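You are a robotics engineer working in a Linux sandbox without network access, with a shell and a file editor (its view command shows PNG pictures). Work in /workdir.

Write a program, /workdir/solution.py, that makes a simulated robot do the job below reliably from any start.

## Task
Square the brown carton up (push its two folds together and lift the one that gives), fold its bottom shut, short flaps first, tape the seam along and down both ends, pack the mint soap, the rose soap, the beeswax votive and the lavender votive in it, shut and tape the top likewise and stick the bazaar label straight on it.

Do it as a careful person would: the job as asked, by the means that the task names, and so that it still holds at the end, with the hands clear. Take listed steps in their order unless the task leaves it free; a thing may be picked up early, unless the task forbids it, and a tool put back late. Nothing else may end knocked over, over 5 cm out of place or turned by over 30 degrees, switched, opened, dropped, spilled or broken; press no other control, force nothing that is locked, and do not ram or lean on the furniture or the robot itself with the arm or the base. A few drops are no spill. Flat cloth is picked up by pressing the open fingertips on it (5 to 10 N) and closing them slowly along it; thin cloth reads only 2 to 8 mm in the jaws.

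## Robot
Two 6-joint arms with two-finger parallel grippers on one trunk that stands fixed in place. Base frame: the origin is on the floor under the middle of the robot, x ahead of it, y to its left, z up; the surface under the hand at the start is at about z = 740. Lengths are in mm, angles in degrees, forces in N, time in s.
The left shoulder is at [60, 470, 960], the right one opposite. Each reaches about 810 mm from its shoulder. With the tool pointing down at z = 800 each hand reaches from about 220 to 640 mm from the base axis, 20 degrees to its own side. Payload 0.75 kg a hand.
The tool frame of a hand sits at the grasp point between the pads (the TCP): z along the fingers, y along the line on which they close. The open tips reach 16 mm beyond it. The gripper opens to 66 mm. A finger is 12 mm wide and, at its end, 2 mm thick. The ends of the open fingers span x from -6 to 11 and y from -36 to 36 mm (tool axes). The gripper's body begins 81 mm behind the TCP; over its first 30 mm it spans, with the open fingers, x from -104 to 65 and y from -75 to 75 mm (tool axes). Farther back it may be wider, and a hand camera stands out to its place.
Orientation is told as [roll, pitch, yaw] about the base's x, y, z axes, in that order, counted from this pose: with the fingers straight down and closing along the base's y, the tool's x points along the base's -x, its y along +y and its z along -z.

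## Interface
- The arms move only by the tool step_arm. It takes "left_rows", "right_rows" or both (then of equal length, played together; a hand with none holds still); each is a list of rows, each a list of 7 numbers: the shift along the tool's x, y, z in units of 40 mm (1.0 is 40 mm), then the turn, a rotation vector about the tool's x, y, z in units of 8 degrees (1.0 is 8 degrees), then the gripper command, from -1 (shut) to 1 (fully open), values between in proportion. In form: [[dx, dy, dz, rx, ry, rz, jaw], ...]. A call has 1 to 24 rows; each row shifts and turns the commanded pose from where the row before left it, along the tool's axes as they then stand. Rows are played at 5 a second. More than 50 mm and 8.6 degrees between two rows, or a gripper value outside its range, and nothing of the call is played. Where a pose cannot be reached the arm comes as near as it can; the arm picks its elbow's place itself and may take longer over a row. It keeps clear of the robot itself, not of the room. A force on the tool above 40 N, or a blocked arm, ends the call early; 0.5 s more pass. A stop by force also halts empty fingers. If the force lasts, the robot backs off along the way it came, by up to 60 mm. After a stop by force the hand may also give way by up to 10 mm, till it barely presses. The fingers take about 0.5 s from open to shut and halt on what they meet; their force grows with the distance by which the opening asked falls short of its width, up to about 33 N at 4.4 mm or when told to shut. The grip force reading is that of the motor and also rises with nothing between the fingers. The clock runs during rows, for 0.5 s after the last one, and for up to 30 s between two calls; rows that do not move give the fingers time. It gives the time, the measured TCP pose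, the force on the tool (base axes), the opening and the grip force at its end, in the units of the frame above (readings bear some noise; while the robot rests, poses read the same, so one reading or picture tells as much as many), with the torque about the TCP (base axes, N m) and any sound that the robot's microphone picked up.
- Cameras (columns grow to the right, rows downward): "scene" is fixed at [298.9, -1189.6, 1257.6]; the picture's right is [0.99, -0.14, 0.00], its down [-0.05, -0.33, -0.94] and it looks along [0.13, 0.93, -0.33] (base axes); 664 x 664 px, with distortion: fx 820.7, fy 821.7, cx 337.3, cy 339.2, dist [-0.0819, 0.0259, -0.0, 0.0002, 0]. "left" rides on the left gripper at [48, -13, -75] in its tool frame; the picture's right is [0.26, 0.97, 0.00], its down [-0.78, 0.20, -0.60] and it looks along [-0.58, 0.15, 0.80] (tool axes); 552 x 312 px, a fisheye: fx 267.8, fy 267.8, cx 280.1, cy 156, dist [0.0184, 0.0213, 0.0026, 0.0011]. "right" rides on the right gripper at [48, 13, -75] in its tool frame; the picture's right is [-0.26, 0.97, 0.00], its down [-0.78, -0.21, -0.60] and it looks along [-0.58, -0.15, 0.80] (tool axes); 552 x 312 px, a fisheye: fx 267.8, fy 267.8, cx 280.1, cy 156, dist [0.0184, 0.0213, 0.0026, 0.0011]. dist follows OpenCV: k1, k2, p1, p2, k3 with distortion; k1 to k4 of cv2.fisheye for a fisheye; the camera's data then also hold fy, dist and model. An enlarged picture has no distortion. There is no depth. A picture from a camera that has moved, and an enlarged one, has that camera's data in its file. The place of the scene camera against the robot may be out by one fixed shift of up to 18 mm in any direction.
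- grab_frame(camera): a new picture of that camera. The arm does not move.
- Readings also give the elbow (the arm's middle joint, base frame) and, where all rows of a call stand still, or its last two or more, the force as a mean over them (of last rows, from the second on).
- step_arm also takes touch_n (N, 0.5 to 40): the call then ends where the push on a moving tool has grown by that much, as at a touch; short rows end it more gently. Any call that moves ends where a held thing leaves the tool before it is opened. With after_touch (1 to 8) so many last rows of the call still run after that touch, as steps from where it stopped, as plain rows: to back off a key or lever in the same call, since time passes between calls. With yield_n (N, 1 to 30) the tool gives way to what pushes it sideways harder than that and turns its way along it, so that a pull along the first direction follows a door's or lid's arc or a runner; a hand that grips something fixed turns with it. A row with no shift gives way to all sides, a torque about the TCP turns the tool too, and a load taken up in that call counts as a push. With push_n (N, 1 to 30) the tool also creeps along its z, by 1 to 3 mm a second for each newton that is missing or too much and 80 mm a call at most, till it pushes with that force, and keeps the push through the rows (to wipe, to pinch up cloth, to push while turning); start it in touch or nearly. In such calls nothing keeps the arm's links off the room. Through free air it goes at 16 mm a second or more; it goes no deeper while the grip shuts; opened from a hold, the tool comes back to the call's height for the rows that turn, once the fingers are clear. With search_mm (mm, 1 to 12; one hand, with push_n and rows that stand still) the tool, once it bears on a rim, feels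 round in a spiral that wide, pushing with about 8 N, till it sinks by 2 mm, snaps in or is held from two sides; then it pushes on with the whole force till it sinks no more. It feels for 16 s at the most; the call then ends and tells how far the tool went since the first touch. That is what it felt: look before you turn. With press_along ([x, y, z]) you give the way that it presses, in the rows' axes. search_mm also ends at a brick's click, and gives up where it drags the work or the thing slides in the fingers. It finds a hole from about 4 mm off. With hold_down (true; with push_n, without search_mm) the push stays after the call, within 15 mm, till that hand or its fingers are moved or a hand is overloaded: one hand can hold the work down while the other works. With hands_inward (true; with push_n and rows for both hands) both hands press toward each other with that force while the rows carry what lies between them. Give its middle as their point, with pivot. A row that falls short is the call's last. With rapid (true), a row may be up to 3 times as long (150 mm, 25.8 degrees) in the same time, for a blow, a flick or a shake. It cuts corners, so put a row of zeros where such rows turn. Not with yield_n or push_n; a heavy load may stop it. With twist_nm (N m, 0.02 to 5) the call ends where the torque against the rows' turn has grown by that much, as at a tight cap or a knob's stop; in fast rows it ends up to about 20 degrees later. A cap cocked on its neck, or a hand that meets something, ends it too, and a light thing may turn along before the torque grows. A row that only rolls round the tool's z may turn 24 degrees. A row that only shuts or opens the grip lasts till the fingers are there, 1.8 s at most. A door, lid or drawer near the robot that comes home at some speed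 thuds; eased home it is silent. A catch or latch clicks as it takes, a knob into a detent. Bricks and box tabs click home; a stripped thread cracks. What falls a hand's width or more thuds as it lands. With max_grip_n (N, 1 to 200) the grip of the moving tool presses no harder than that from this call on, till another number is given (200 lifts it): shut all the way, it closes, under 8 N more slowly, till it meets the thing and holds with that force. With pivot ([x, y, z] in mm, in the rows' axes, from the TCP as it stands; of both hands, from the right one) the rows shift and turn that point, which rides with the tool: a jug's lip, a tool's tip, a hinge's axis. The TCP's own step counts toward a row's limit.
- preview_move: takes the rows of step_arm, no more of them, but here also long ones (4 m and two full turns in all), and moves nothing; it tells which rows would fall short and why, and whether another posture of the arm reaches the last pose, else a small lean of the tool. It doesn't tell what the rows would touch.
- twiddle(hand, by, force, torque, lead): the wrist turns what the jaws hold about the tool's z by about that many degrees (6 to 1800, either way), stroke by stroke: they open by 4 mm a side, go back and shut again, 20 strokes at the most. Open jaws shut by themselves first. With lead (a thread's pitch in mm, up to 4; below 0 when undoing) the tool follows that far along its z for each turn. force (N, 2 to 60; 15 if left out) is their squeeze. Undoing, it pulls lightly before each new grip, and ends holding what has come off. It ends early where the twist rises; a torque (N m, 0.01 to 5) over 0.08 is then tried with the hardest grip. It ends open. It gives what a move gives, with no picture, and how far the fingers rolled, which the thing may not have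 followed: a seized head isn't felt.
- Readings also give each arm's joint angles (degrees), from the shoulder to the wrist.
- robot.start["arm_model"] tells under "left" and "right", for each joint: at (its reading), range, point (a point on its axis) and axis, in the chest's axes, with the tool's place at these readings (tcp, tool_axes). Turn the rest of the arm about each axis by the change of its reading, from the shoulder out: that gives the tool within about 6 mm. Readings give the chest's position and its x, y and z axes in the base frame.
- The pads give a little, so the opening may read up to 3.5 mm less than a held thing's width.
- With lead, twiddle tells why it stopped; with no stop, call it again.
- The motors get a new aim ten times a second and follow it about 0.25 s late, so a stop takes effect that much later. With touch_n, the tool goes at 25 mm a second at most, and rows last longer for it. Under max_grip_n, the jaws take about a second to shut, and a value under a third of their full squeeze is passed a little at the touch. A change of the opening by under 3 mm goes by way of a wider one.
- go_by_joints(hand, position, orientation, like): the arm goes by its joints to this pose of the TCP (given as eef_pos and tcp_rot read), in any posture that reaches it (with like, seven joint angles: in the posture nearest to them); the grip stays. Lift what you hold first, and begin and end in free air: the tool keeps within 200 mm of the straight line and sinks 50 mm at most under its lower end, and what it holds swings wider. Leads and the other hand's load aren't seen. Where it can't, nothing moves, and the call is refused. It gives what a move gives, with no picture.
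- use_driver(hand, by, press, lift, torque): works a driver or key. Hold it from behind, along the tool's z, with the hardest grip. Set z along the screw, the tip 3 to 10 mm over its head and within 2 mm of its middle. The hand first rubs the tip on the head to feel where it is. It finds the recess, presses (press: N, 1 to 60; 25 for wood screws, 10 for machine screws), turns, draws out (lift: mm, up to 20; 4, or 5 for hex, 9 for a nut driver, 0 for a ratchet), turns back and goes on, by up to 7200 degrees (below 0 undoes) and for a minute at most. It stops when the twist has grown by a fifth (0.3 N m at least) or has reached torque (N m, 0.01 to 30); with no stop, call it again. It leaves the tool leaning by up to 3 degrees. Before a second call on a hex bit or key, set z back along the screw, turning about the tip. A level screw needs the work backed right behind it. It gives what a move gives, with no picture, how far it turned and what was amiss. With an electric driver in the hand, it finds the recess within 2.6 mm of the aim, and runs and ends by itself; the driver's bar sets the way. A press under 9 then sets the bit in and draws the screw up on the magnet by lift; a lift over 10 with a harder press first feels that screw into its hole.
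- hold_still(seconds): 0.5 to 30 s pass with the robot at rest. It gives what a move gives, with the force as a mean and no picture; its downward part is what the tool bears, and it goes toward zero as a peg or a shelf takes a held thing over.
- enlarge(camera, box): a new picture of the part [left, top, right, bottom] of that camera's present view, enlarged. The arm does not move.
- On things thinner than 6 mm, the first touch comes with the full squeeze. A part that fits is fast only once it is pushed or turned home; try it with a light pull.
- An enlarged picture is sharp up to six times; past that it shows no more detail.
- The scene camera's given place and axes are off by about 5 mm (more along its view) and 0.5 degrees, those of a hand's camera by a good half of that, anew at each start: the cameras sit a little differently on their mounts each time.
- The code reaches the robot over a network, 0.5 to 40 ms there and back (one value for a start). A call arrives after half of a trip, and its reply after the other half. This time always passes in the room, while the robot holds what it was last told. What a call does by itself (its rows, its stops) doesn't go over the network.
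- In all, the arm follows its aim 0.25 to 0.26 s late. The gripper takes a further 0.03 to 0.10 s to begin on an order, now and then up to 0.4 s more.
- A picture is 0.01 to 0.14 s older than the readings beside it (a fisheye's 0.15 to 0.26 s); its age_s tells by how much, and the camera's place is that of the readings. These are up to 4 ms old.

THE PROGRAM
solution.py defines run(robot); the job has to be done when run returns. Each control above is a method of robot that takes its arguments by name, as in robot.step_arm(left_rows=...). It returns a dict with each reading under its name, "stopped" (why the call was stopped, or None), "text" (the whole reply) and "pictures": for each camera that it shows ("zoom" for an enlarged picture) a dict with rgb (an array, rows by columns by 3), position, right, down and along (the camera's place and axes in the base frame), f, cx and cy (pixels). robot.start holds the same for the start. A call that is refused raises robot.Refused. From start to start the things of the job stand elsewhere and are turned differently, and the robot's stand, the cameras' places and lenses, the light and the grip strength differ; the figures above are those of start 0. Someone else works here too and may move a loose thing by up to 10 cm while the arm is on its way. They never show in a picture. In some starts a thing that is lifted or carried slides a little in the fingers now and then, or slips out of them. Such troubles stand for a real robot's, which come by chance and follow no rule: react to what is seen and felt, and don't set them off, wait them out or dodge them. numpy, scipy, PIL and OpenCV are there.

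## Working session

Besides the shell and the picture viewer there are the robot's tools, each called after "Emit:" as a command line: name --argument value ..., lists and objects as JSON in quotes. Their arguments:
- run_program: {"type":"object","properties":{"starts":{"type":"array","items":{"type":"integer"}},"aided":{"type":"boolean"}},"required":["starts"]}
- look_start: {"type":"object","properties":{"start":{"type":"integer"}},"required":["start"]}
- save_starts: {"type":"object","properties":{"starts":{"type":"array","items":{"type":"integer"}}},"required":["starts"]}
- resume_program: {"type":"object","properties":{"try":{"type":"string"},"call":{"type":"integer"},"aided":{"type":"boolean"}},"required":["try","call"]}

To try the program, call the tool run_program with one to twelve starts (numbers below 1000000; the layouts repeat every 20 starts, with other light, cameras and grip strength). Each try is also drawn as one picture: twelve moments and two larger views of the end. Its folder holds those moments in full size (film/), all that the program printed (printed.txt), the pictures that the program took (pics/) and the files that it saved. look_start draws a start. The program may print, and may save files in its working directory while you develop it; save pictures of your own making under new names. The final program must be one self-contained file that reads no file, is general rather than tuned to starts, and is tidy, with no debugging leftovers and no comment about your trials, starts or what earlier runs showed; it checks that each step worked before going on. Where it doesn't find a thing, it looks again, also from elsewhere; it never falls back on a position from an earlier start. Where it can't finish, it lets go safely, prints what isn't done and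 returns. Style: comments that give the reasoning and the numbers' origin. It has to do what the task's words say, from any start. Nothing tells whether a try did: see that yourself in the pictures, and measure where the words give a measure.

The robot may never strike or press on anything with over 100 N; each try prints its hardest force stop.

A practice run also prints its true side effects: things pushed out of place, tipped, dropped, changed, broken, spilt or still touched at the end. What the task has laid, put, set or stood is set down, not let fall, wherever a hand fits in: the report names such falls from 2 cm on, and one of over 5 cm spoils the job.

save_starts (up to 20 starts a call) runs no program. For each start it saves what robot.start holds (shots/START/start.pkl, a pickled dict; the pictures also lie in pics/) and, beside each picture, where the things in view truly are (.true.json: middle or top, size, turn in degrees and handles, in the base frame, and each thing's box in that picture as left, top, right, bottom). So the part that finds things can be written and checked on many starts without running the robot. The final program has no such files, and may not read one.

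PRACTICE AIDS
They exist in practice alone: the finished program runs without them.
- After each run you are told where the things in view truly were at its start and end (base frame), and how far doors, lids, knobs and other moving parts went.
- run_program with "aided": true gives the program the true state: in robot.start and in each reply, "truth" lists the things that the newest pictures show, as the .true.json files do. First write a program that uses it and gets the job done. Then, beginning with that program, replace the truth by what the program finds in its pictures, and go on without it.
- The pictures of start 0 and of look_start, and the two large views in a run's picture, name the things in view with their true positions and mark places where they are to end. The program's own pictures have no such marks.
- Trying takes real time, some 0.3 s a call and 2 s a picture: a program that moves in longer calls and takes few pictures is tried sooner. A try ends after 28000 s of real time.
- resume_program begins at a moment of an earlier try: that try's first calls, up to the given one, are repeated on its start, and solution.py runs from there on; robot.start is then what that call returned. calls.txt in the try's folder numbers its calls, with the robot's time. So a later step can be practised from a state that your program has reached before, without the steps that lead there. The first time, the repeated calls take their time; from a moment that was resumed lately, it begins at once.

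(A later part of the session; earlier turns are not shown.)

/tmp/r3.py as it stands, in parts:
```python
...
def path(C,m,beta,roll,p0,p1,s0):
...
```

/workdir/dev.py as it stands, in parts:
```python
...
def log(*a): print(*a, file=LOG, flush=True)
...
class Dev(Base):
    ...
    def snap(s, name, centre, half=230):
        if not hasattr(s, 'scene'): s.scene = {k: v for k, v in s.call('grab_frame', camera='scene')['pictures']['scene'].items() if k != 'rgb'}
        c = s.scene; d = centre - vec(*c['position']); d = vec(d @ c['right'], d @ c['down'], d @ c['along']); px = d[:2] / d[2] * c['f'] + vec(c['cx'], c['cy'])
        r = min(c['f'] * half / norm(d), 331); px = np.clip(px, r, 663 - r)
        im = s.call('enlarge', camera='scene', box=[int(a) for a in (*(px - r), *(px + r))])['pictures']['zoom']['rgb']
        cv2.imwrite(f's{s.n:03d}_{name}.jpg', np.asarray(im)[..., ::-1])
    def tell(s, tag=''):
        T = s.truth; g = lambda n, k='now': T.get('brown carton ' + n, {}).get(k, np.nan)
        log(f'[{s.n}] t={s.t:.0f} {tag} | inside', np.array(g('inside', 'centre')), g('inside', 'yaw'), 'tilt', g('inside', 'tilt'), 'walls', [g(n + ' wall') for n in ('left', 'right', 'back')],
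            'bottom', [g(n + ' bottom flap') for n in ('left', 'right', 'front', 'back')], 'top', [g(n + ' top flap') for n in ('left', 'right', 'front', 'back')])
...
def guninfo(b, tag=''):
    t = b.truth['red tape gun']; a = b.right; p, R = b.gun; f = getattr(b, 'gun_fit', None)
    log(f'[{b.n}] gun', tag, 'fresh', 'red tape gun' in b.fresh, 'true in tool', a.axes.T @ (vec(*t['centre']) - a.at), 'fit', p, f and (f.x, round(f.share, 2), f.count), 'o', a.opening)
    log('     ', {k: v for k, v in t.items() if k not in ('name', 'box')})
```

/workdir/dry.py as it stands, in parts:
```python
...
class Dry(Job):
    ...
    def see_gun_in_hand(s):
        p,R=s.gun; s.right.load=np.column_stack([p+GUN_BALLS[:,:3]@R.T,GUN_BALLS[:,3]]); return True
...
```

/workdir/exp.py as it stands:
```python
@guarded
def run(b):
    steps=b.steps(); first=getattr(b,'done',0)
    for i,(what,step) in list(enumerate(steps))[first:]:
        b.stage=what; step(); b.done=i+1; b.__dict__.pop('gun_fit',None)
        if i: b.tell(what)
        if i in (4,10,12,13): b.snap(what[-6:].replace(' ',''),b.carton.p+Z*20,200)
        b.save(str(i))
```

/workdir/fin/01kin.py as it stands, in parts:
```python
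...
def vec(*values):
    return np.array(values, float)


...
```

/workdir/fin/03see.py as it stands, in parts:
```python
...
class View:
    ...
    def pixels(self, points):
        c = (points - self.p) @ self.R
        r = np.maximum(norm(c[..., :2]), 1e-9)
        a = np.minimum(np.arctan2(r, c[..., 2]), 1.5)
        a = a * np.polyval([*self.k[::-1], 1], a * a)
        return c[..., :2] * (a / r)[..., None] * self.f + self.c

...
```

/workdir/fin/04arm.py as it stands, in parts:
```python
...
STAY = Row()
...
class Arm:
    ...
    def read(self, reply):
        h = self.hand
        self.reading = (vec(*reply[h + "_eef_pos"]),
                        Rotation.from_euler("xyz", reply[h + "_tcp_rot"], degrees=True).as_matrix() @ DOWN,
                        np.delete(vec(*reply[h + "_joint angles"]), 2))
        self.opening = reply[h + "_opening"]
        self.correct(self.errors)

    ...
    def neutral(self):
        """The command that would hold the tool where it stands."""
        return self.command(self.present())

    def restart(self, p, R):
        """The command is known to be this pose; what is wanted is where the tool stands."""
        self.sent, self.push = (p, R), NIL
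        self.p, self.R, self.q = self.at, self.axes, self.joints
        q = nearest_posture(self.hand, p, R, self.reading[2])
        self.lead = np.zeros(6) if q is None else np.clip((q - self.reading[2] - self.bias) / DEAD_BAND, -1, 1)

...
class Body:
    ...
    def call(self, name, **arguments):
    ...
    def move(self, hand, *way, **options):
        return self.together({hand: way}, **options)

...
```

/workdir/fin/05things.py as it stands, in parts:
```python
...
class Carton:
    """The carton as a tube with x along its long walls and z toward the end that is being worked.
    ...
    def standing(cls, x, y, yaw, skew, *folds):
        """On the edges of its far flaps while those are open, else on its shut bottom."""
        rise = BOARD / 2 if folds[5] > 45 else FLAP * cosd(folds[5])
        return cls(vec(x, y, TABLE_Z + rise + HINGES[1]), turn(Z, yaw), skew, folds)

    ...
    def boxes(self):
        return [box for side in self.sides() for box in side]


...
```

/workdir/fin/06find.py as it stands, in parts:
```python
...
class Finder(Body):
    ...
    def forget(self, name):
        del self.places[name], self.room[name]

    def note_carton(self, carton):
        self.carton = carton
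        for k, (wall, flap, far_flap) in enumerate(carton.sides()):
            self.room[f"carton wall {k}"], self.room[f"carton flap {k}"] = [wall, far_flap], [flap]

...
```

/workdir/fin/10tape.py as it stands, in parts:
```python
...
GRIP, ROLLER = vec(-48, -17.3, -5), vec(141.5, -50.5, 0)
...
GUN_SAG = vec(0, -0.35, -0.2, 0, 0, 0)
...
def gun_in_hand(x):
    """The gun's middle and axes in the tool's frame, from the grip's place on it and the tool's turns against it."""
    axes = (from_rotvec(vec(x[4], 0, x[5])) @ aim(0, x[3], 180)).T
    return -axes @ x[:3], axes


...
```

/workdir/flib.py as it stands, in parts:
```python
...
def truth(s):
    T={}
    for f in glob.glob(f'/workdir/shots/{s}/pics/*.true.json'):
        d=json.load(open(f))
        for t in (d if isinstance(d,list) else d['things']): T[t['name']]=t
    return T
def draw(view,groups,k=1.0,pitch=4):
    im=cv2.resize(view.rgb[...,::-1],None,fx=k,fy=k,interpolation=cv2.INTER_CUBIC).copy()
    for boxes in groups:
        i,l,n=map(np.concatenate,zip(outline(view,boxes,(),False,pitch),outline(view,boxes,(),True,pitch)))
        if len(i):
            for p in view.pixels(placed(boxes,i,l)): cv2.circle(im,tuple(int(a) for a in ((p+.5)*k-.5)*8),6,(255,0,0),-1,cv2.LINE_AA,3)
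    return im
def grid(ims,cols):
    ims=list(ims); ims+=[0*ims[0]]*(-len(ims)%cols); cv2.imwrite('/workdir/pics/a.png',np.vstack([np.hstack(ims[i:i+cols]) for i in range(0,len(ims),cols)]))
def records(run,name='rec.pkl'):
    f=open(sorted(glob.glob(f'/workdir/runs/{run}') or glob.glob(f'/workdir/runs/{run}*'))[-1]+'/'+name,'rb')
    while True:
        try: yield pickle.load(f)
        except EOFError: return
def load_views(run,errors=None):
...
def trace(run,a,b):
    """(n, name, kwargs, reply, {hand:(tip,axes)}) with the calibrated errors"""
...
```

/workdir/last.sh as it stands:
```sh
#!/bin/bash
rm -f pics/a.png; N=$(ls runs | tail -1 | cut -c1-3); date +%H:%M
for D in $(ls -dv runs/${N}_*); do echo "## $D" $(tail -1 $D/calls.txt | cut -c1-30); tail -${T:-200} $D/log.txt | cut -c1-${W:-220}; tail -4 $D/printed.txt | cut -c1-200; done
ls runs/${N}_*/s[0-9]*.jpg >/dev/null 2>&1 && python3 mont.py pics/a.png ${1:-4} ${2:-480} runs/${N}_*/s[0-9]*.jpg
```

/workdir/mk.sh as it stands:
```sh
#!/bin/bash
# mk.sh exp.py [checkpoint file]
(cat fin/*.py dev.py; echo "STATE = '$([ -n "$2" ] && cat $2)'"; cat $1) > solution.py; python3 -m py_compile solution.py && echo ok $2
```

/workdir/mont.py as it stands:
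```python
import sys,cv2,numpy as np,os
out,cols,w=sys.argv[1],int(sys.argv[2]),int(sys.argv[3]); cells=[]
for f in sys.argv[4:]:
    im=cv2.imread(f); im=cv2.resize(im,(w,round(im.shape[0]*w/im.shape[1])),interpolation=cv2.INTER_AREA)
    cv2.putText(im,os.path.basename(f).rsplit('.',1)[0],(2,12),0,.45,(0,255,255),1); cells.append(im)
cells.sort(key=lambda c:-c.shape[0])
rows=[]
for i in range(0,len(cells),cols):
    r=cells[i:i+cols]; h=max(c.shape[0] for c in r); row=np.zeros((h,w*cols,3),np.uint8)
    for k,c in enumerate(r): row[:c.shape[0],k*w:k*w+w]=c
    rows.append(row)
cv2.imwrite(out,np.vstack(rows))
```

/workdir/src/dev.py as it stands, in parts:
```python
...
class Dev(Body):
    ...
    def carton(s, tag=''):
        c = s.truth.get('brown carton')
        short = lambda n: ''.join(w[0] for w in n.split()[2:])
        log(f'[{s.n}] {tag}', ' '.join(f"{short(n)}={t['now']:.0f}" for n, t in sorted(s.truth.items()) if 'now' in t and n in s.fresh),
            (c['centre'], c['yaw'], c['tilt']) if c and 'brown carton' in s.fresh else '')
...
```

```bash
cd /workdir; W=190 T=70 ./last.sh 4 400
```

```text
00:14
## runs/074_start2 92 195.4 s enlarge
[43] t=100 == 0
   [44] left grip the beeswax votive: gap 13 worth 11 az -87 lean 28
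   [54] left grip the beeswax votive: gap 17 worth 10 az 17 lean 28
   [62] left set the beeswax votive down: gap 15 worth 9 az -120 lean 28
   [76] left reach the left fold: gap 2 worth -8 az -78 lean 37
   [80] right reach the right fold: gap 15 worth 11 az 72 lean 32
  [90] STOP stopped in row 1 (right hand): the force on the tool passed its limit at 43 N (t
[90] TROUBLE square the carton the right hand was stopped: stopped in row 1 (right hand): the force on the tool passed its limit at 43 N (the readings are from after the stop); the commanded
## runs/074_start5 179 394.6 s enlarge
[43] t=101 == 0
   [44] left grip the beeswax votive: gap 29 worth 11 az -87 lean 28
   [52] left set the beeswax votive down: gap 29 worth 9 az -105 lean 28
   [65] left reach the left fold: gap 2 worth 1 az -92 lean 32
   [67] right reach the right fold: gap 14 worth 9 az 88 lean 27
   [92] see [443. -52. -93.  80.] 0.89 231
[92] t=197 square the carton | inside nan -93.0 tilt nan walls [80.3, 80.3, 99.7] bottom [0.0, -0.0, 0.1, 0.0] top [1.3, -0.0, 0.1, -0.0]
[92] t=197 == 1
   [92] right pinch the carton's flap: gap 29 worth 14 az -3 lean 66
   [104] see [ 397. -198.  133.   80.   -2.   -0.    1.   -2.] 0.93 219
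[104] t=221 stand it on end | inside nan -47.0 tilt nan walls [80.0, 80.0, 100.0] bottom [0.0, -0.0, 0.1, -1.4] top [1.3, -0.0, 0.4, 0.0]
[104] t=221 == 2
   [104] right pinch a short flap: gap 24 worth 15 az -135 lean 10
   [117] see [ 406. -228.  127.   84.   33.   -2.    1.   -1.] 0.91 213
   [117] right pinch a short flap: gap 20 worth 17 az 139 lean 34
   [130] see [ 414. -246.  125.   85.   39.   -2.    1.   -2.] 0.92 206
   [130] right crease a short flap: gap 6 worth 4 az 0 lean 0
   [139] see [ 409. -242.  122.   87.   92.   -2.    1.   -2.] 0.9 189
   [139] right pinch a short flap: gap 27 worth 17 az -145 lean 10
   [151] see [ 382. -189.  121.   87.   99.   -1.    8.   -2.] 0.93 236
   [151] right pinch a short flap: gap 27 worth 17 az -112 lean 13
   [164] see [ 346. -185.  123.   87.  105.   -0.   30.   -2.] 0.76 228
   [164] right pinch a short flap: gap 25 worth 18 az -40 lean 32
   [174] see [ 339. -170.  123.   87.   93.   -6.   39.   -2.] 0.85 265
   [174] right crease a short flap: gap 5 worth 3 az 0 lean 0
  [177] STOP stopped in row 14 (right hand): the held thing left the tool; the commanded pose
[177] TROUBLE fold the bottom's short flaps the right hand was stopped: stopped in row 14 (right hand): the held thing left the tool; the commanded pose is now the measured one
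## runs/074_start9 312 711.2 s enlarge
[43] t=100 == 0
   [44] left grip the lavender votive: gap 22 worth 11 az -75 lean 28
   [50] left set the lavender votive down: gap 12 worth 9 az -150 lean 28
   [66] left reach the left fold: gap 12 worth 3 az -102 lean 32
   [70] right reach the right fold: gap 11 worth 5 az 93 lean 32
   [94] see [ 352. -113.  -88.   79.] 0.83 188
[94] t=202 square the carton | inside nan -89.0 tilt nan walls [78.8, 78.8, 101.2] bottom [0.0, -0.0, 0.1, 0.0] top [0.0, -0.0, 0.1, 0.0]
[94] t=202 == 1
   [94] right pinch the carton's flap: gap 15 worth 12 az 2 lean 66
   [106] see [ 386. -194.  134.   77.    0.    1.    1.   -3.] 0.95 255
[106] t=226 stand it on end | inside nan -47.0 tilt nan walls [77.3, 77.3, 102.7] bottom [0.0, -0.0, 0.1, -1.4] top [0.0, -0.0, 1.3, 0.0]
[106] t=226 == 2
   [106] right pinch a short flap: gap 21 worth 15 az -150 lean 10
   [119] see [ 386. -226.  124.   84.   33.   -2.   -0.   -2.] 0.9 227
   [119] right pinch a short flap: gap 20 worth 17 az 136 lean 35
   [130] see [ 393. -242.  120.   85.   40.   -2.   -0.   -3.] 0.9 208
   [130] right crease a short flap: gap 6 worth 4 az 0 lean 0
   [138] see [ 389. -236.  117.   87.   85.   -2.    1.   -2.] 0.9 194
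   [138] right pinch a short flap: gap 27 worth 17 az -151 lean 10
   [149] see [ 384. -222.  117.   88.   86.   -6.   40.   -2.] 0.83 217
   [149] right crease a short flap: gap 5 worth 2 az 0 lean 0
   [158] see [ 393. -237.  116.   88.   89.   -5.   89.   -3.] 0.86 191
[158] t=355 fold the bottom's short flaps | inside nan -65.0 tilt nan walls [87.4, 87.4, 92.6] bottom [87.1, 93.8, -1.4, -1.3] top [-0.0, -0.0, 0.3, 1.0]
[158] t=355 == 3
   [160] left shift the carton: gap 41 worth 31 az -64 lean 72
   [163] right shift the carton: gap 79 worth 39 az 100 lean 60
   [173] see [ 401. -193.  133.   88.   91.   -5.   86.   -3.] 0.85 226
   [175] left back the carton: gap 72 worth 12 az -87 lean 70
   [179] right shut the near long flap: gap 18 worth 14 az 83 lean 40
   [187] see [ 436. -182.  138.   89.   88.   92.   88.   -1.] 0.96 179
   [187] left shut the far long flap: gap 48 worth 17 az -87 lean 60
   [204] see [ 438. -181.  138.   88.   87.   89.   88.   90.] 0.91 130
   [206] right grip the tape gun: gap 27 worth 18 az 26 lean 42
   [218] right run the tape gun over the carton: gap 101 worth 13 az 66 lean 41
  [229] heard rip
  [237] heard snap, rip
  [238] heard rip, rip, rip
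  [241] heard rip, rip, rip, rip
  [243] heard rip
   [251] right lay the tape gun down: gap 51 worth 18 az 26 lean 42
  [252] heard snap
   [272] see [ 437. -184.  137.   89.   87.   82.   88.   85.] 0.73 170
[272] t=578 shut and tape the bottom | inside nan -42.0 tilt nan walls [87.4, 87.4, 92.6] bottom [90.1, 90.4, 90.2, 90.3] top [0.0, -0.0, 1.9, 4.9]
[274] t=578 == 4
   [276] left turn the carton over: gap 10 worth 5 az -43 lean 72
   [279] right turn the carton over: gap 86 worth 37 az 100 lean 60
   [292] see [ 406. -193.  133.   92.    0.    2.    2.    0.] 0.92 165
[292] t=640 turn the carton over | inside nan -81.0 tilt nan walls [87.4, 87.4, 92.6] bottom [89.9, 89.9, 90.1, 90.2] top [0.0, -0.0, 1.4, 4.8]
[292] t=640 == 5
   [294] left spread the long flaps: gap 13 worth 7 az -40 lean 40
   [298] right spread the long flaps: gap 28 worth 14 az 140 lean 25
   [307] see [ 370. -186.  159.   88.   -2.  -19.    2.  -37.] 0.37 110
   [309] see [ 307. -162.  158.   88.   14.  -19.   -9.  -28.] 0.47 153
   [311] see [ 391. -149.  157.   90.   -5.  -34.    1.  -17.] 0.25 109
[311] TROUBLE spread the top's long flaps the carton is not seen standing
```

View /workdir/pics/a.png

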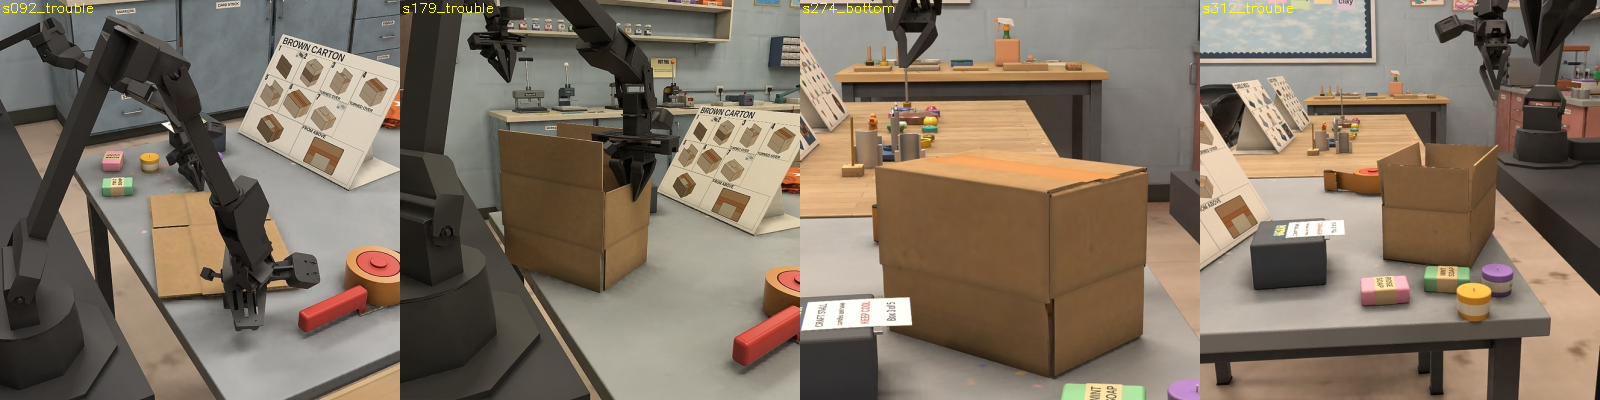

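```bash
cd /workdir; for d in runs/074*; do ls -l --time-style=full-iso $d/ck* $d/log.txt | awk '{print $7,$9}' | cut -c1-8,19- | tr '\n' ' '; echo; done; cat > /tmp/t.py <<'E'
exec(open('/workdir/flib.py').read())
run,a,b=sys.argv[1],int(sys.argv[2]),int(sys.argv[3]); hands=sys.argv[4:] or ['left','right']
for n,name,k,r,o in trace(run,a,b):
    print(n,round(r['t'],1),[len(v) for x,v in k.items() if 'rows' in x],*[f"{h[0]} {o[h][0].round()} o{r[h+'_opening']:.0f} F{np.round(r[h+'_wrist_force'])}" for h in hands],r.get('heard') or '',(r.get('stopped') or '')[:50])
E
python3 /tmp/t.py 074_start2 80 91; cat /tmp/a1.py
```

```text
00:03:43 runs/074_start2/ck_43_0.txt 00:04:57 runs/074_start2/log.txt 
00:05:27 runs/074_start5/ck_104_2.txt 00:03:42 runs/074_start5/ck_43_0.txt 00:05:04 runs/074_start5/ck_92_1.txt 00:08:05 runs/074_start5/log.txt 
00:05:31 runs/074_start9/ck_106_2.txt 00:07:26 runs/074_start9/ck_158_3.txt 00:11:55 runs/074_start9/ck_274_4.txt 00:12:44 runs/074_start9/ck_292_5.txt 00:03:45 runs/074_start9/ck_43_0.txt 00:05:10 runs/074_start9/ck_94_1.txt 00:14:00 runs/074_start9/log.txt 
80 185.2 [1] l [519. -21. 808.] o0 F[13. -8. -4.] r [ 314. -449. 1035.] o66 F[0. 0. 0.]  
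81 188.1 [12] l [519. -20. 808.] o0 F[10. -8. -5.] r [ 396. -395.  815.] o11 F[ 2. -1.  4.]  
82 188.8 [1] l [519. -21. 808.] o0 F[11. -8. -4.] r [ 396. -396.  813.] o11 F[-6.  3.  2.]  
83 189.6 [1] l [519. -21. 809.] o0 F[ 8. -8. -3.] r [ 398. -396.  814.] o11 F[-0. -0. -4.]  
86 192.2 [9, 9] l [519. -21. 739.] o0 F[-10.   9.   6.] r [ 397. -399.  743.] o10 F[-16.  -5.  29.]  
87 192.9 [1] l [519. -22. 739.] o0 F[-8.  7.  8.] r [ 397. -399.  743.] o10 F[-16.  -4.  29.]  
88 193.7 [1] l [519. -22. 739.] o0 F[-9.  8.  7.] r [ 397. -399.  743.] o10 F[-10.  -4.  17.]  
89 194.4 [1] l [519. -22. 739.] o0 F[-8.  7.  5.] r [ 398. -398.  743.] o11 F[-20. -13.  22.]  
90 195.3 [1] l [519. -22. 739.] o0 F[-2.  2.  3.] r [ 397. -398.  743.] o11 F[ 0. -1.  4.]  stopped in row 1 (right hand): the force on the to
import sys; sys.path.insert(0,'/workdir')
from flib import *
run,a,b=sys.argv[1],int(sys.argv[2]),int(sys.argv[3])
c=Carton.standing(406,-190,131,88,*[0]*8); p,R=gun_in_hand(vec(-43.5,-17.3,-5.9,44.9,.5,0))
for n,name,k,r,o in trace(run,a,b):
    tip,ax=o['right']; ro=(tip-ax[:,2]*16+ax@(p+R@ROLLER)-c.top)@c.R
    T={t['name']:t for t in r.get('truth') or []}
    print(n,len(k.get('left_rows',[])),len(k.get('right_rows',[])),'roller',ro,'o',r['right_opening'],'left',(o['left'][0]-c.top)@c.R,T.get('brown carton inside',{}).get('centre'),[T.get(f'brown carton {x} bottom flap',{}).get('now') for x in('front','back')],r.get('heard'))
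print(r.keys())
```

```bash
cd /workdir; python3 /tmp/t.py 074_start5 72 90; python3 /tmp/t.py 074_start9 74 92;  python3 /tmp/t.py 073_start2 72 100 | head -22
```

```text
73 165.2 [9, 9] l [434. -55. 741.] o2 F[-11.  13.  11.] r [ 421. -444.  743.] o13 F[-14.  -2.  20.]  
74 165.9 [1] l [434. -55. 741.] o2 F[ 5. -6. -2.] r [ 420. -444.  743.] o12 F[-16.  -2.  23.]  
75 166.6 [1] l [434. -55. 741.] o2 F[0. 0. 2.] r [ 421. -444.  744.] o13 F[-1. -2.  6.]  
76 167.4 [1] l [434. -55. 741.] o2 F[0. 0. 2.] r [ 423. -441.  744.] o14 F[ 5. -4. -0.]  
77 168.1 [1] l [435. -55. 741.] o2 F[ 4. -4.  1.] r [ 423. -437.  744.] o14 F[ 3. -8.  6.]  
78 168.8 [1] l [436. -54. 741.] o2 F[ 4. -2.  1.] r [ 425. -435.  744.] o13 F[  3. -10.   5.]  
79 170.0 [3, 3] l [437. -53. 741.] o0 F[ 9. -2. -5.] r [ 423. -433.  761.] o13 F[ 5. -9. -6.]  
80 171.1 [3, 3] l [437. -53. 741.] o0 F[ 6.  7. -2.] r [ 422. -429.  771.] o12 F[  0. -14.  -4.]  
81 172.5 [4, 4] l [437. -52. 741.] o0 F[-0. 11. -0.] r [ 424. -415.  811.] o12 F[ -1. -11.  -2.]  
82 173.8 [4, 4] l [439. -51. 742.] o0 F[-9. 17.  0.] r [ 426. -393.  842.] o13 F[-3. -9. -0.]  
83 175.2 [4, 4] l [440. -50. 742.] o1 F[-1.  7. -0.] r [ 427. -364.  866.] o14 F[-3. -8.  3.]  
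84 176.9 [6, 6] l [439. -47. 742.] o1 F[ 11.  -7. -11.] r [ 430. -313.  886.] o14 F[ 0. -5.  5.]  
85 178.3 [4, 4] l [440. -46. 742.] o2 F[ 11.  -8. -10.] r [ 432. -270.  889.] o15 F[-7. -6. 14.]  
86 180.9 [10] l [439.  57. 901.] o2 F[ 8. -7. -3.] r [ 432. -266.  889.] o15 F[-4. -3. 10.]  
87 186.3 [24] l [438.  58. 900.] o2 F[ 7. -5. -4.] r [ 427. -190.  860.] o14 F[ 7.  5. -2.]  
88 189.8 [15] l [438.  58. 901.] o2 F[ 6. -4. -3.] r [ 426. -274.  930.] o14 F[ 0.  2. -5.]  
89 193.2 [14] l [ 324.  233. 1080.] o2 F[ 7. -5.  4.] r [ 427. -274.  932.] o14 F[ 0.  1. -5.]  
75 170.2 [9, 9] l [ 347. -120.  741.] o1 F[-8. 14. 12.] r [ 366. -514.  744.] o9 F[-12.   1.  24.]  
76 170.9 [1] l [ 347. -120.  741.] o1 F[-7.  9.  4.] r [ 366. -514.  744.] o9 F[-12.   2.  24.]  
77 171.7 [1] l [ 347. -120.  742.] o1 F[-4.  6.  4.] r [ 365. -513.  745.] o11 F[-2.  0.  5.]  
78 172.4 [1] l [ 347. -120.  742.] o1 F[-3.  6.  2.] r [ 366. -512.  745.] o12 F[  3. -10.   6.]  
79 173.2 [1] l [ 347. -120.  742.] o0 F[-3.  6.  2.] r [ 366. -499.  745.] o11 F[ 3. -4.  1.]  
80 174.1 [1] l [ 347. -120.  742.] o0 F[-3.  5.  3.] r [ 366. -499.  745.] o12 F[ 6. -9. -0.]  
81 175.3 [3, 3] l [ 350. -119.  742.] o0 F[-7. 17.  0.] r [ 368. -497.  765.] o11 F[ 6. -9. -7.]  
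82 176.4 [3, 3] l [ 352. -120.  742.] o0 F[ 4.  4. -2.] r [ 365. -493.  775.] o9 F[  2. -15.  -6.]  
83 177.8 [4, 4] l [ 352. -120.  742.] o0 F[ 5.  2. -2.] r [ 365. -478.  814.] o10 F[  6. -14.  -1.]  
84 179.1 [4, 4] l [ 351. -118.  742.] o0 F[-3. 12. -1.] r [ 364. -455.  844.] o11 F[  6. -10.  -0.]  
85 180.5 [4, 4] l [ 353. -117.  741.] o0 F[ 9. -6. -2.] r [ 363. -424.  869.] o12 F[ 6. -8.  4.]  
86 182.2 [6, 6] l [ 352. -115.  742.] o0 F[ 10. -10.  -9.] r [ 361. -374.  887.] o12 F[ 7. -5.  7.]  
87 183.6 [4, 4] l [ 359. -110.  742.] o1 F[ 9. -6. -8.] r [ 361. -337.  890.] o12 F[ 3. -7. 14.]  
88 186.1 [10] l [339. -10. 900.] o1 F[ 7. -8. -4.] r [ 359. -330.  891.] o12 F[ 4. -2.  8.]  
89 191.5 [24] l [338.  -9. 900.] o1 F[ 7. -7. -3.] r [ 350. -251.  862.] o12 F[ 6.  4. -2.]  
90 195.0 [15] l [338.  -9. 900.] o1 F[ 4. -6. -4.] r [ 356. -336.  932.] o12 F[ 2.  0. -6.]  
91 198.2 [13] l [ 321.  234. 1079.] o1 F[ 7. -6.  3.] r [ 356. -337.  932.] o12 F[ 1.  1. -6.]  
```

```bash
cd /workdir; python3 /tmp/t.py 074_start9 292 306; python3 - <<'E'
exec(open('/workdir/flib.py').read())
V=load_views('074_start9'); print([(v.info['n'],v.hand) for v in V][-22:])
for n,name,k,r in records('074_start9'):
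    if 290<=n<=312 or 215<=n<=272:
        T={t['name']:t for t in r.get('truth') or []}
        if 'brown carton inside' in T: print(n,name,T['brown carton inside']['centre'],T['brown carton inside']['yaw'],end=' | ')
E
ls runs/074_start9/film runs/074_start9/pics | head -40
```

```text
293 646.1 [24] l [ 322.  239. 1080.] o0 F[ 1. -1. -1.] r [ 320. -445. 1027.] o66 F[-4. -0. -4.]  
294 647.4 [4] l [ 322.  239. 1080.] o0 F[ 2. -1. -0.] r [ 313. -446. 1036.] o66 F[-4.  1. -4.]  
295 653.4 [13] l [ 415. -125.  948.] o0 F[-9. 16. -2.] r [ 313. -446. 1037.] o66 F[-3.  0. -2.]  
296 654.1 [1] l [ 419. -125.  954.] o0 F[-10.  18.  -3.] r [ 313. -446. 1037.] o66 F[-2.  0. -2.]  
297 654.9 [1] l [ 417. -125.  952.] o0 F[  7. -16.   0.] r [ 313. -446. 1038.] o66 F[-2. -0. -1.]  
298 655.6 [1] l [ 417. -124.  947.] o0 F[ 12. -24.   2.] r [ 313. -446. 1038.] o66 F[-2.  0. -2.]  
299 658.0 [9] l [ 417. -124.  948.] o0 F[ 10. -19.   1.] r [ 336. -199.  955.] o0 F[-7. -4. -1.]  
300 658.7 [1] l [ 417. -123.  948.] o0 F[ 10. -19.   1.] r [ 338. -199.  954.] o0 F[-7. -4. -2.]  
301 659.5 [1] l [ 417. -123.  948.] o0 F[ 10. -18.   1.] r [ 341. -204.  953.] o0 F[-6. -2. -2.]  
302 664.9 [24, 24] l [440. -98. 956.] o0 F[ 1. -1. -7.] r [ 315. -227.  963.] o0 F[ 2.  0. -6.]  
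303 667.8 [12] l [ 318.  236. 1081.] o0 F[ 6. -5.  4.] r [ 315. -227.  964.] o0 F[ 1.  1. -5.]  
305 673.5 [24] l [ 318.  236. 1080.] o0 F[ 6. -4.  2.] r [ 351. -275. 1037.] o66 F[3. 6. 3.]  
306 675.0 [5] l [ 318.  237. 1080.] o0 F[ 4. -4.  1.] r [ 339. -258. 1057.] o66 F[3. 6. 2.]  
[(138, 'right'), (146, 'left'), (149, 'right'), (155, 'left'), (158, 'right'), (170, 'left'), (173, 'right'), (187, 'left'), (204, 'right'), (206, 'right'), (212, 'right'), (218, 'right'), (224, 'right'), (263, 'right'), (266, 'left'), (272, 'right'), (288, 'left'), (292, 'right'), (304, 'left'), (307, 'right'), (309, 'right'), (311, 'right')]
runs/074_start9/film:
00_0s.png
01_27s.png
02_60s.png
03_90s.png
04_145s.png
05_180s.png
06_246s.png
07_312s.png
08_392s.png
09_483s.png
10_580s.png
11_711s.png

runs/074_start9/pics:
000_left.json
000_left.png
000_right.json
000_right.png
000_scene.json
000_scene.png
001_left.json
001_left.png
002_right.json
002_right.png
006_left.json
006_left.png
010_left.json
010_left.png
014_left.json
014_left.png
018_left.json
018_left.png
020_left.json
020_left.png
024_left.json
024_left.png
028_left.json
028_left.png
032_right.jsonTraceback (most recent call last):
  File "<stdin>", line 6, in <module>
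KeyError: 'centre'
```

```bash
cd /workdir; cat > /tmp/a1.py <<'E'
import sys; sys.path.insert(0,'/workdir')
from flib import *
import base64,zlib
run,a,b=sys.argv[1],int(sys.argv[2]),int(sys.argv[3])
c=Carton.standing(*map(float,sys.argv[4:7]),88,*[0]*8); p,R=gun_in_hand(vec(-43.5,-17.3,-5.9,47,.5,0))
for n,name,k,r,o in trace(run,a,b):
    tip,ax=o['right']; ro=(tip-ax[:,2]*16+ax@(p+R@ROLLER)-c.top)@c.R
    print(n,len(k.get('left_rows',[])),len(k.get('right_rows',[])),'roller',ro.round(),'o',r['right_opening'],'left',((o['left'][0]-c.top)@c.R).round(),r.get('heard') or '')
E
python3 /tmp/a1.py 074_start9 218 253 438 -181 138
```

```text
219 0 24 roller [-180.   70.    3.] o 22.2 left [65. -1.  2.] 
220 0 8 roller [-145.   12.   14.] o 22.2 left [65. -1.  2.] 
221 0 1 roller [-149.   12.   18.] o 22.2 left [65. -1.  2.] 
222 0 1 roller [-150.    8.   20.] o 22.2 left [65. -1.  2.] 
223 0 1 roller [-149.    7.   21.] o 22.2 left [65. -1.  2.] 
225 0 5 roller [-142.   10.  -45.] o 22.2 left [65. -1.  2.] 
226 0 1 roller [-143.   10.  -42.] o 22.2 left [65. -1.  2.] 
227 0 1 roller [-144.   10.  -39.] o 22.2 left [65. -1.  2.] 
228 0 1 roller [-144.   10.  -39.] o 22.2 left [65. -1.  2.] 
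229 0 5 roller [-116.    9.  -40.] o 22.7 left [65. -1.  2.] rip
230 0 7 roller [-115.    9.   -5.] o 22.8 left [65. -1.  2.] 
231 0 1 roller [-114.    7.   -1.] o 22.8 left [65. -1.  2.] 
232 0 1 roller [-114.    8.    2.] o 22.8 left [65. -2.  2.] 
233 0 1 roller [-113.    8.    7.] o 22.8 left [65. -2.  2.] 
234 0 1 roller [-112.    8.    8.] o 22.8 left [65. -2.  2.] 
235 0 1 roller [-108.    5.   15.] o 22.8 left [65. -2.  2.] 
236 0 1 roller [-94.   2.  20.] o 21.7 left [65. -2.  2.] 
237 0 12 roller [-79.  10.  16.] o 21.7 left [65. -2.  2.] snap, rip
238 0 17 roller [10. 11. 16.] o 21.7 left [65. -2.  2.] rip, rip, rip
239 3 0 roller [11. 11. 16.] o 21.7 left [63. -1. 24.] 
240 6 0 roller [11. 11. 16.] o 21.7 left [  34. -101.   55.] 
241 0 24 roller [96. 17.  8.] o 22.3 left [  34. -100.   55.] rip, rip, rip, rip
242 0 3 roller [105.  16.   7.] o 22.3 left [  34. -100.   55.] 
243 12 0 roller [106.  17.   7.] o 22.3 left [ 34. -18.   2.] rip
244 0 1 roller [114.  17.   7.] o 22.3 left [ 34. -18.   2.] 
245 0 1 roller [117.  17.   7.] o 22.3 left [ 34. -18.   2.] 
246 0 1 roller [121.  16.   7.] o 22.3 left [ 34. -18.   2.] 
247 0 1 roller [135.  20.  -4.] o 21.6 left [ 34. -18.   2.] 
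248 0 10 roller [127.  19. -29.] o 22.0 left [ 34. -18.   2.] 
249 0 10 roller [162.  19. -56.] o 22.0 left [ 34. -18.   2.] 
250 0 19 roller [151.  17.  55.] o 22.0 left [ 34. -18.   2.] 
251 9 0 roller [151.  17.  57.] o 22.0 left [ 33. -99.  39.] 
252 0 24 roller [-52. -95. 188.] o 21.9 left [ 33. -99.  43.] snap
253 0 17 roller [-395.  196.  -76.] o 21.9 left [ 33. -99.  44.] 
```

```bash
cd /workdir; python3 - <<'E'
exec(open('/workdir/flib.py').read())
V={v.info['n']:v for v in load_views('074_start9')}
c=Carton.standing(406,-193,133,92,0,2,2,0,90,90,90,90)
grid([V[n].rgb[...,::-1] for n in (224,266,272)]+[draw(V[n],[c.boxes()]) for n in (288,292,304)],3)
for n,name,k,r in records('074_start9'):
    if 272<=n<=312:
        T={t['name']:t for t in r.get('truth') or []}
        if 'brown carton inside' in T and r.get('truth'): print(n,name[:4],T['brown carton inside'].get('top'),T['brown carton inside']['yaw'],end=' | ')
E
```

```text
272 grab [431.0, -185.0, 911.0] -42.0 | 273 grab [431.0, -185.0, 911.0] -42.0 | 274 enla [431.0, -185.0, 911.0] -42.0 | 275 step [431.0, -185.0, 911.0] -42.0 | 276 step [431.0, -185.0, 911.0] -42.0 | 277 step [431.0, -185.0, 911.0] -42.0 | 278 step [431.0, -185.0, 911.0] -42.0 | 279 step [431.0, -185.0, 911.0] -42.0 | 280 step [431.0, -185.0, 911.0] -42.0 | 281 step [431.0, -185.0, 911.0] -42.0 | 282 step [431.0, -185.0, 911.0] -42.0 | 283 step [418.0, -169.0, 1017.0] -81.0 | 302 step [350.0, -153.0, 781.0] -110.0 | 307 grab [351.0, -152.0, 748.0] -114.0 | 308 step [351.0, -152.0, 748.0] -114.0 | 311 grab [351.0, -152.0, 748.0] -114.0 | 312 enla [351.0, -152.0, 748.0] -114.0 | 
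```

View /workdir/pics/a.png

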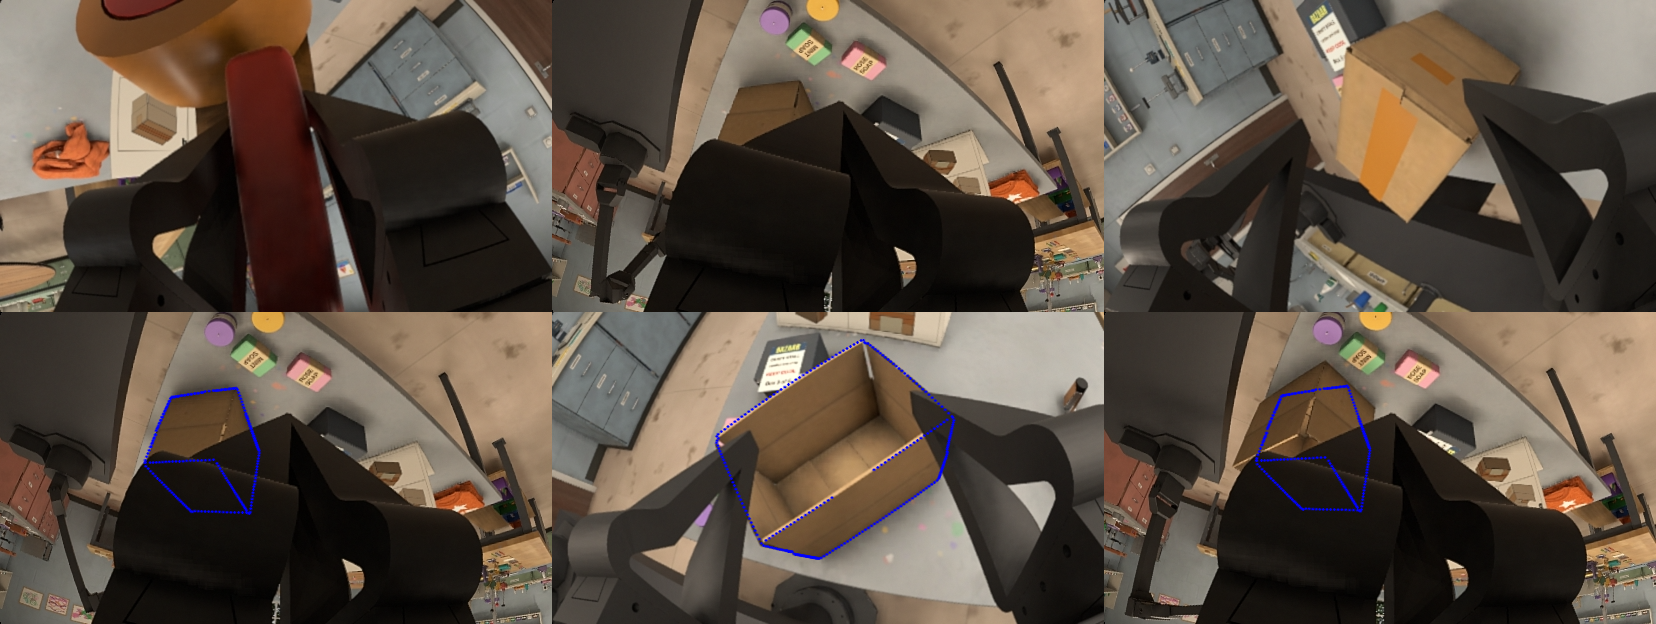

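```bash
cd /workdir; python3 - <<'E'
exec(open('/workdir/flib.py').read())
V={v.info['n']:v for v in load_views('074_start9')}
v=V[272]; c=Carton.standing(431,-185,138,88,*[90]*4,0,0,0,0)
def unfold(v,c):
    s,u=np.meshgrid(np.arange(-220,220,.5),np.arange(-70,70,.5))
    P=c.top+np.clip(s,-113.4,113.4)[...,None]*c.R[:,0]+u[...,None]*c.R[:,1]-Z*np.maximum(np.abs(s)-113.4,0)[...,None]
    px=v.pixels(P).astype(np.float32); im=cv2.remap(v.rgb[...,::-1],px[...,0],px[...,1],cv2.INTER_CUBIC)
    for x in range(-200,201,20): cv2.putText(im,str(x),((x+220)*2-10,10),0,.3,(0,0,0))
    return im
a=unfold(v,Carton.standing(437,-184,137,88,*[90]*4,0,0,0,0)); b=cv2.imread('runs/074_start9/s274_bottom.jpg'); b=cv2.resize(b,(880,880))[250:600]
cv2.imwrite('pics/a.png',np.vstack([a,b]))
E
cat tp.py
```

```text
O3=np.zeros(3)
def gplay(b,C,e,W,mm=10,**k):
    """W: (s,z,phi,push along e,push down)"""
    Rr=b.right; P=[(Rr.p,Rr.R,Rr.push)]+[(*gun_tcp(C+e*w[0]+Z*w[1],e,w[2]),e*w[3]-Z*w[4]) for w in W]
    return b.play({'right':rows_of(P,0,mm)},**k)
def roller(b):
    Rr=b.right; return Rr.at+Rr.axes@aim(0,GUN['beta'],180).T@(ROLLER-GRIP)
def tape_test(b):
    Rr=b.right; Rr.bias+=vec(0,-.35,-.2,0,0,0); Rr.restart(*Rr.neutral())
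    C,m=seam(b); e=heading(m); log(C,m); M=C+Z*10
    G=lambda *W,**k: gplay(b,C,e,W,**k)
    def tell(tag): d=roller(b)-C; log(f'[{b.n}]',tag,vec(d@e,d@np.cross(Z,e),d[2]),'o',Rr.opening)
    def see(tag,s,half=75,z=-20): tell(tag); b.snap(tag,M+e*s+Z*z,half)
    L=b.left; L.restart(*L.neutral()); L.lead[:]=0; L.push=-Z*18; L.sent=L.commands([Row(L.p,L.R,0)])[0]['sent']
    G((-145,-45,15,0,0)); b.settle('right'); tell('near')
    G((-124,-45,15,0,0),(-124,-45,15,7,0),(-124,-45,15,7.1,0)); tell('press')
    G((-124,-10,12,7,0),mm=6); tell('up'); s0=(roller(b)-C)@e
    for z in range(-6,22,3):
        G((-124,z,10,7,0))
        if (roller(b)-C)@e>s0+15: break
    s=(roller(b)-C)@e
    G((s,z,8,1,0),(s+6,5,5,1,4),(s+8,5,5,1,4),mm=5); tell('on')
    G((-50,5,-8,1,4),(0,5,-15,1,4)); tell('top')
    o=heading(m-90); p0=L.p.copy()
    def at(oo,s): p=tcp(C+o*oo+e*s,L.R); p[2]=p0[2]; return p
    log('left tip',(tip(L)-C)@o,(tip(L)-C)@e,tip(L)[2]-C[2])
    b.play({'left':rows_of([(p0,L.R,L.push),(p0,L.R,O3),(p0+Z*25,L.R,O3),(at(65,35)+Z*25,L.R,O3)])}); L.resync()
    G((50,5,-35,1,3),(100,6,-60,1,2)); p=at(15,35)
    b.play({'left':rows_of([(L.p,L.R,O3),(p+Z*20,L.R,O3),(p,L.R,O3),(p,L.R,-Z*7),(p,L.R,-Z*13),(p,L.R,-Z*13)])}); b.show('side',['left'])
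    tell('end')
    z0=roller(b)[2]
    for s in range(112,150,4):
        G((s,6,-60,1,2))
        if roller(b)[2]<z0-5: break
    G((s,-3,-60,-2,0),(124,-5,-60,-6,0),mm=3); G((124,-20,-60,-6,0),mm=3); G((124,-48,-60,-6,0),mm=6); tell('down')
    G((150,-48,-60,0,0),mm=6); tell('away'); G((160,30,-52,0,0),mm=10); tell('up'); G((140,60,-40,0,0)); tell('up')
    L.push=O3; b.move('left',(None,),(L.p+Z*60,),(L.p+Z*100+Y*120,)); b.carton()
    b.room['carton']=block(C*vec(1,1,0)+Z*830,m,(230,160,180)); Rr.load=gun_load(); Rr.resync()
    put_gun(b,vec(504,-451,769),10)
    b.go('left',C+e*220-Z*20,aim(-50,65,180),jaw=66); b.snap('l',cam='left'); b.snap('s',C,300)
def put_gun(b,G,yaw):
    Rr=b.right; A=turn(Z,yaw); p=G+A@GRIP; R=aim(yaw,GUN['beta'],180)
    W=[(p+Z*50,R),(p,R),(p-R[:,2]*60+Z*10,R),(p-R[:,2]*70+Z*70,R)]; strain,q=best_posture('right',W); log('put',strain,q)
    b.go('right',*W[0],like=q); b.settle('right'); b.snap('g',G,220); guninfo(b)
    b.move('right',(p+Z*15,),speed=60); b.feel({'right':-Z},40,step=3,lag=3); b.snap('g',G,220); guninfo(b)
    b.move('right',(None,None,50),(None,),(None,)); Rr.load=np.zeros((0,4)); Rr.bias-=vec(0,-.35,-.2,0,0,0)
    b.move('right',(Rr.p+Z*6,),*W[2:],speed=80); b.snap('g',G,220); guninfo(b)
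```

View /workdir/pics/a.png

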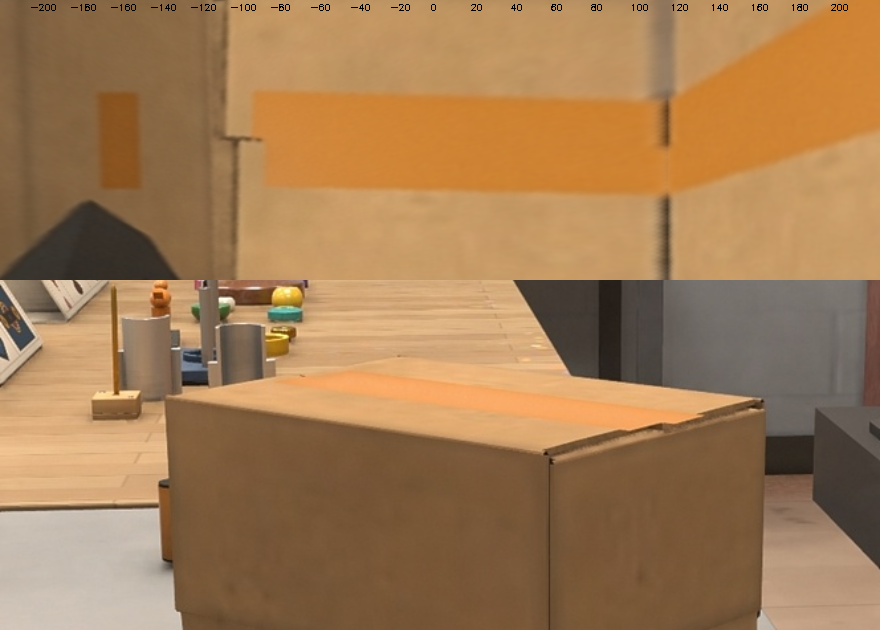

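```bash
cd /workdir; ls runs | grep -E "^05[1-7]"; ls runs/057*/ | head -30; for r in 055 057; do cat runs/${r}_*/log.txt | cut -c1-150 | head -40; done
```

```text
051_start13
052_start13
053_start13
054_start13
055_start13
056_start13
057_start13
calls.txt
film
film.png
log.txt
pics
printed.txt
rec.pkl
s035_g.jpg
s042_g.jpg
s045_g.jpg
s047_l.jpg
s048_s.jpg
solution.py
[ 457.  -163.   918.5] 131.34777721969368
[6] near [-145.4   -0.8  -43.8] o 21.7
  [7] heard: rip
[7] press [-118.     2.6  -46.9] o 22.3
  [8] heard: rip
[8] up [-116.4    2.3  -11.4] o 22.7
[9] -6 [-116.1    1.9   -6.1] o 22.8
[10] -3 [-115.7    1.5   -2.7] o 22.8
  [11] heard: rip
[11] 0 [-110.7   -1.5    4.8] o 22.8
[12] 3 [-109.6   -0.6    6.4] o 22.8
[13] 6 [-100.9   -2.5   12.6] o 22.0
  [14] heard: rip
[14] on [-87.    2.4  11. ] o 21.7
  [15] heard: rip, rip, rip
[15] top [ 2.4  4.9 14.8] o 21.7
[18] side l p=[485.7 -72.8 933.4] e=[11.5  6.9 -8. ] F=[-11.1   9.3   1.4] o=0.0 q=[40 51 59 80 46 83]
[19] side l p=[480.9 -66.9 883.5] e=[  6.7  12.8 -37.9] F=[ 0.8 -1.3  2.7] o=0.0 q=[40 54 61 81 45 79]
  [20] heard: rip
[20] 50 [49.1  3.1 14.8] o 21.9
  [21] heard: rip
[21] end [100.8   3.4  10.3] o 22.0
[22]  bbf=90 bw=92 fbf=90 lbf=90 lw=88 rbf=92 rtf=-0 rw=88 ([511.0, -120.0, 866.0], 131.0, 90)
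  [23] heard: rip
[23] 104 [103.2   3.1  10.4] o 22.0
[24] 108 [107.3   3.4  10.3] o 22.0
[25] 112 [110.7   3.   10.4] o 22.0
[26] 116 [115.8   3.5  10.1] o 22.0
[27] 120 [121.5   3.3   9.8] o 22.0
[28] 124 [123.    3.9   9.5] o 22.0
[29] 128 [135.4   5.4   0.9] o 21.8
[30] 132 [137.7   4.8   0.2] o 21.8
[31] 136 [142.8   5.    0.5] o 21.8
[32] 140 [146.1   4.7   0.1] o 21.8
[33] 144 [150.6   5.    0.2] o 21.8
[34] 148 [154.2   4.5   0.3] o 21.8
[34] corner [154.2   4.5   0.3] o 21.8
[ 457.  -163.   918.5] 131.34777721969368
[6] near [-142.6    1.9  -45.2] o 21.7
  [7] heard: rip
[7] press [-119.     1.6  -45.1] o 21.8
  [8] heard: rip
[8] up [-115.9    2.7   -8.4] o 22.3
  [10] heard: rip
  [14] heard: rip
[14] on [-70.9   2.6  11.1] o 21.8
  [15] heard: rip, rip
[15] top [ 5.2  4.7 14.6] o 21.8
left tip -31.6640206913147 55.2357201627542 -2.7952591922670535
  [17] heard: rip, rip
[19] side l p=[ 449.8 -107.9  921. ] e=[ 4.9  4.  -0.4] F=[ 2.2  1.1 16. ] o=0.0 q=[46 51 61 83 40 80]
[19] end [100.8   5.    9.4] o 22.0
  [20] heard: rip
  [25] heard: rip
  [26] heard: rip
[27] down [122.8   4.4 -54. ] o 22.7
[28] away [152.8   4.2 -51.2] o 22.4
[29] up [162.4   4.6  20.5] o 22.5
  [30] heard: snap
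[30] up [142.8   5.8  55.7] o 22.5
[31]  bbf=90 btf=2 bw=92 fbf=90 lbf=90 rbf=92 rtf=-0 rw=88 ([509.0, -120.0, 866.0], 131.0, 90)
put 0.0 [ -8.   19.9 143.4 156.   37.4   8.4]
[35] gun  [523.0, -461.0, 835.0] 8.0 3 True in tool [31.9 -9.1 42.1] [-22.    6.  -34.9] []
[41] feel right True [ 462.  -478.3  769.5] lag [1.1 1.4 2.  2.6 5.5] F [-11.8   0.2  25.9]
[42] gun  [513.0, -462.0, 772.0] 8.0 3 True in tool [32.6 -7.9 41.8] [-21.4   7.4 -34.7] []
[45] gun  [514.0, -464.0, 769.0] 6.0 0 True in tool [-25.4  -4.2 152.8] [-80.2   7.7  76.2] []
  [46] left hand out of reach, approached as far as the arm can: row 8 (row 8: the arm can't take that pose from this posture; short by 12.0 mm and 3.
```

```bash
cd /workdir; cp exp.py all.py; cat > x1.py <<'E'
def setup(b):
    R=b.right; R.bias=R.bias+GUN_SAG; R.jaw=0; R.restart(*R.neutral()); b.move('right',STAY)
    b.call('grab_frame',camera='scene'); b.tell('resumed')
    t=b.truth['brown carton inside']; log(t['top'],t['yaw'])
    b.note_carton(Carton.standing(t['top'][0]+4,t['top'][1]+2,t['yaw']+180,88,*[90]*4,0,0,0,0))
    b.see_gun_in_hand(); guninfo(b); b.forget('tape gun')
    b.snap('r',b.carton.p,250)
@guarded
def run(b):
    setup(b)
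E
./mk.sh x1.py runs/074_start9/ck_158_3.txt
```

```text
ok runs/074_start9/ck_158_3.txt
```

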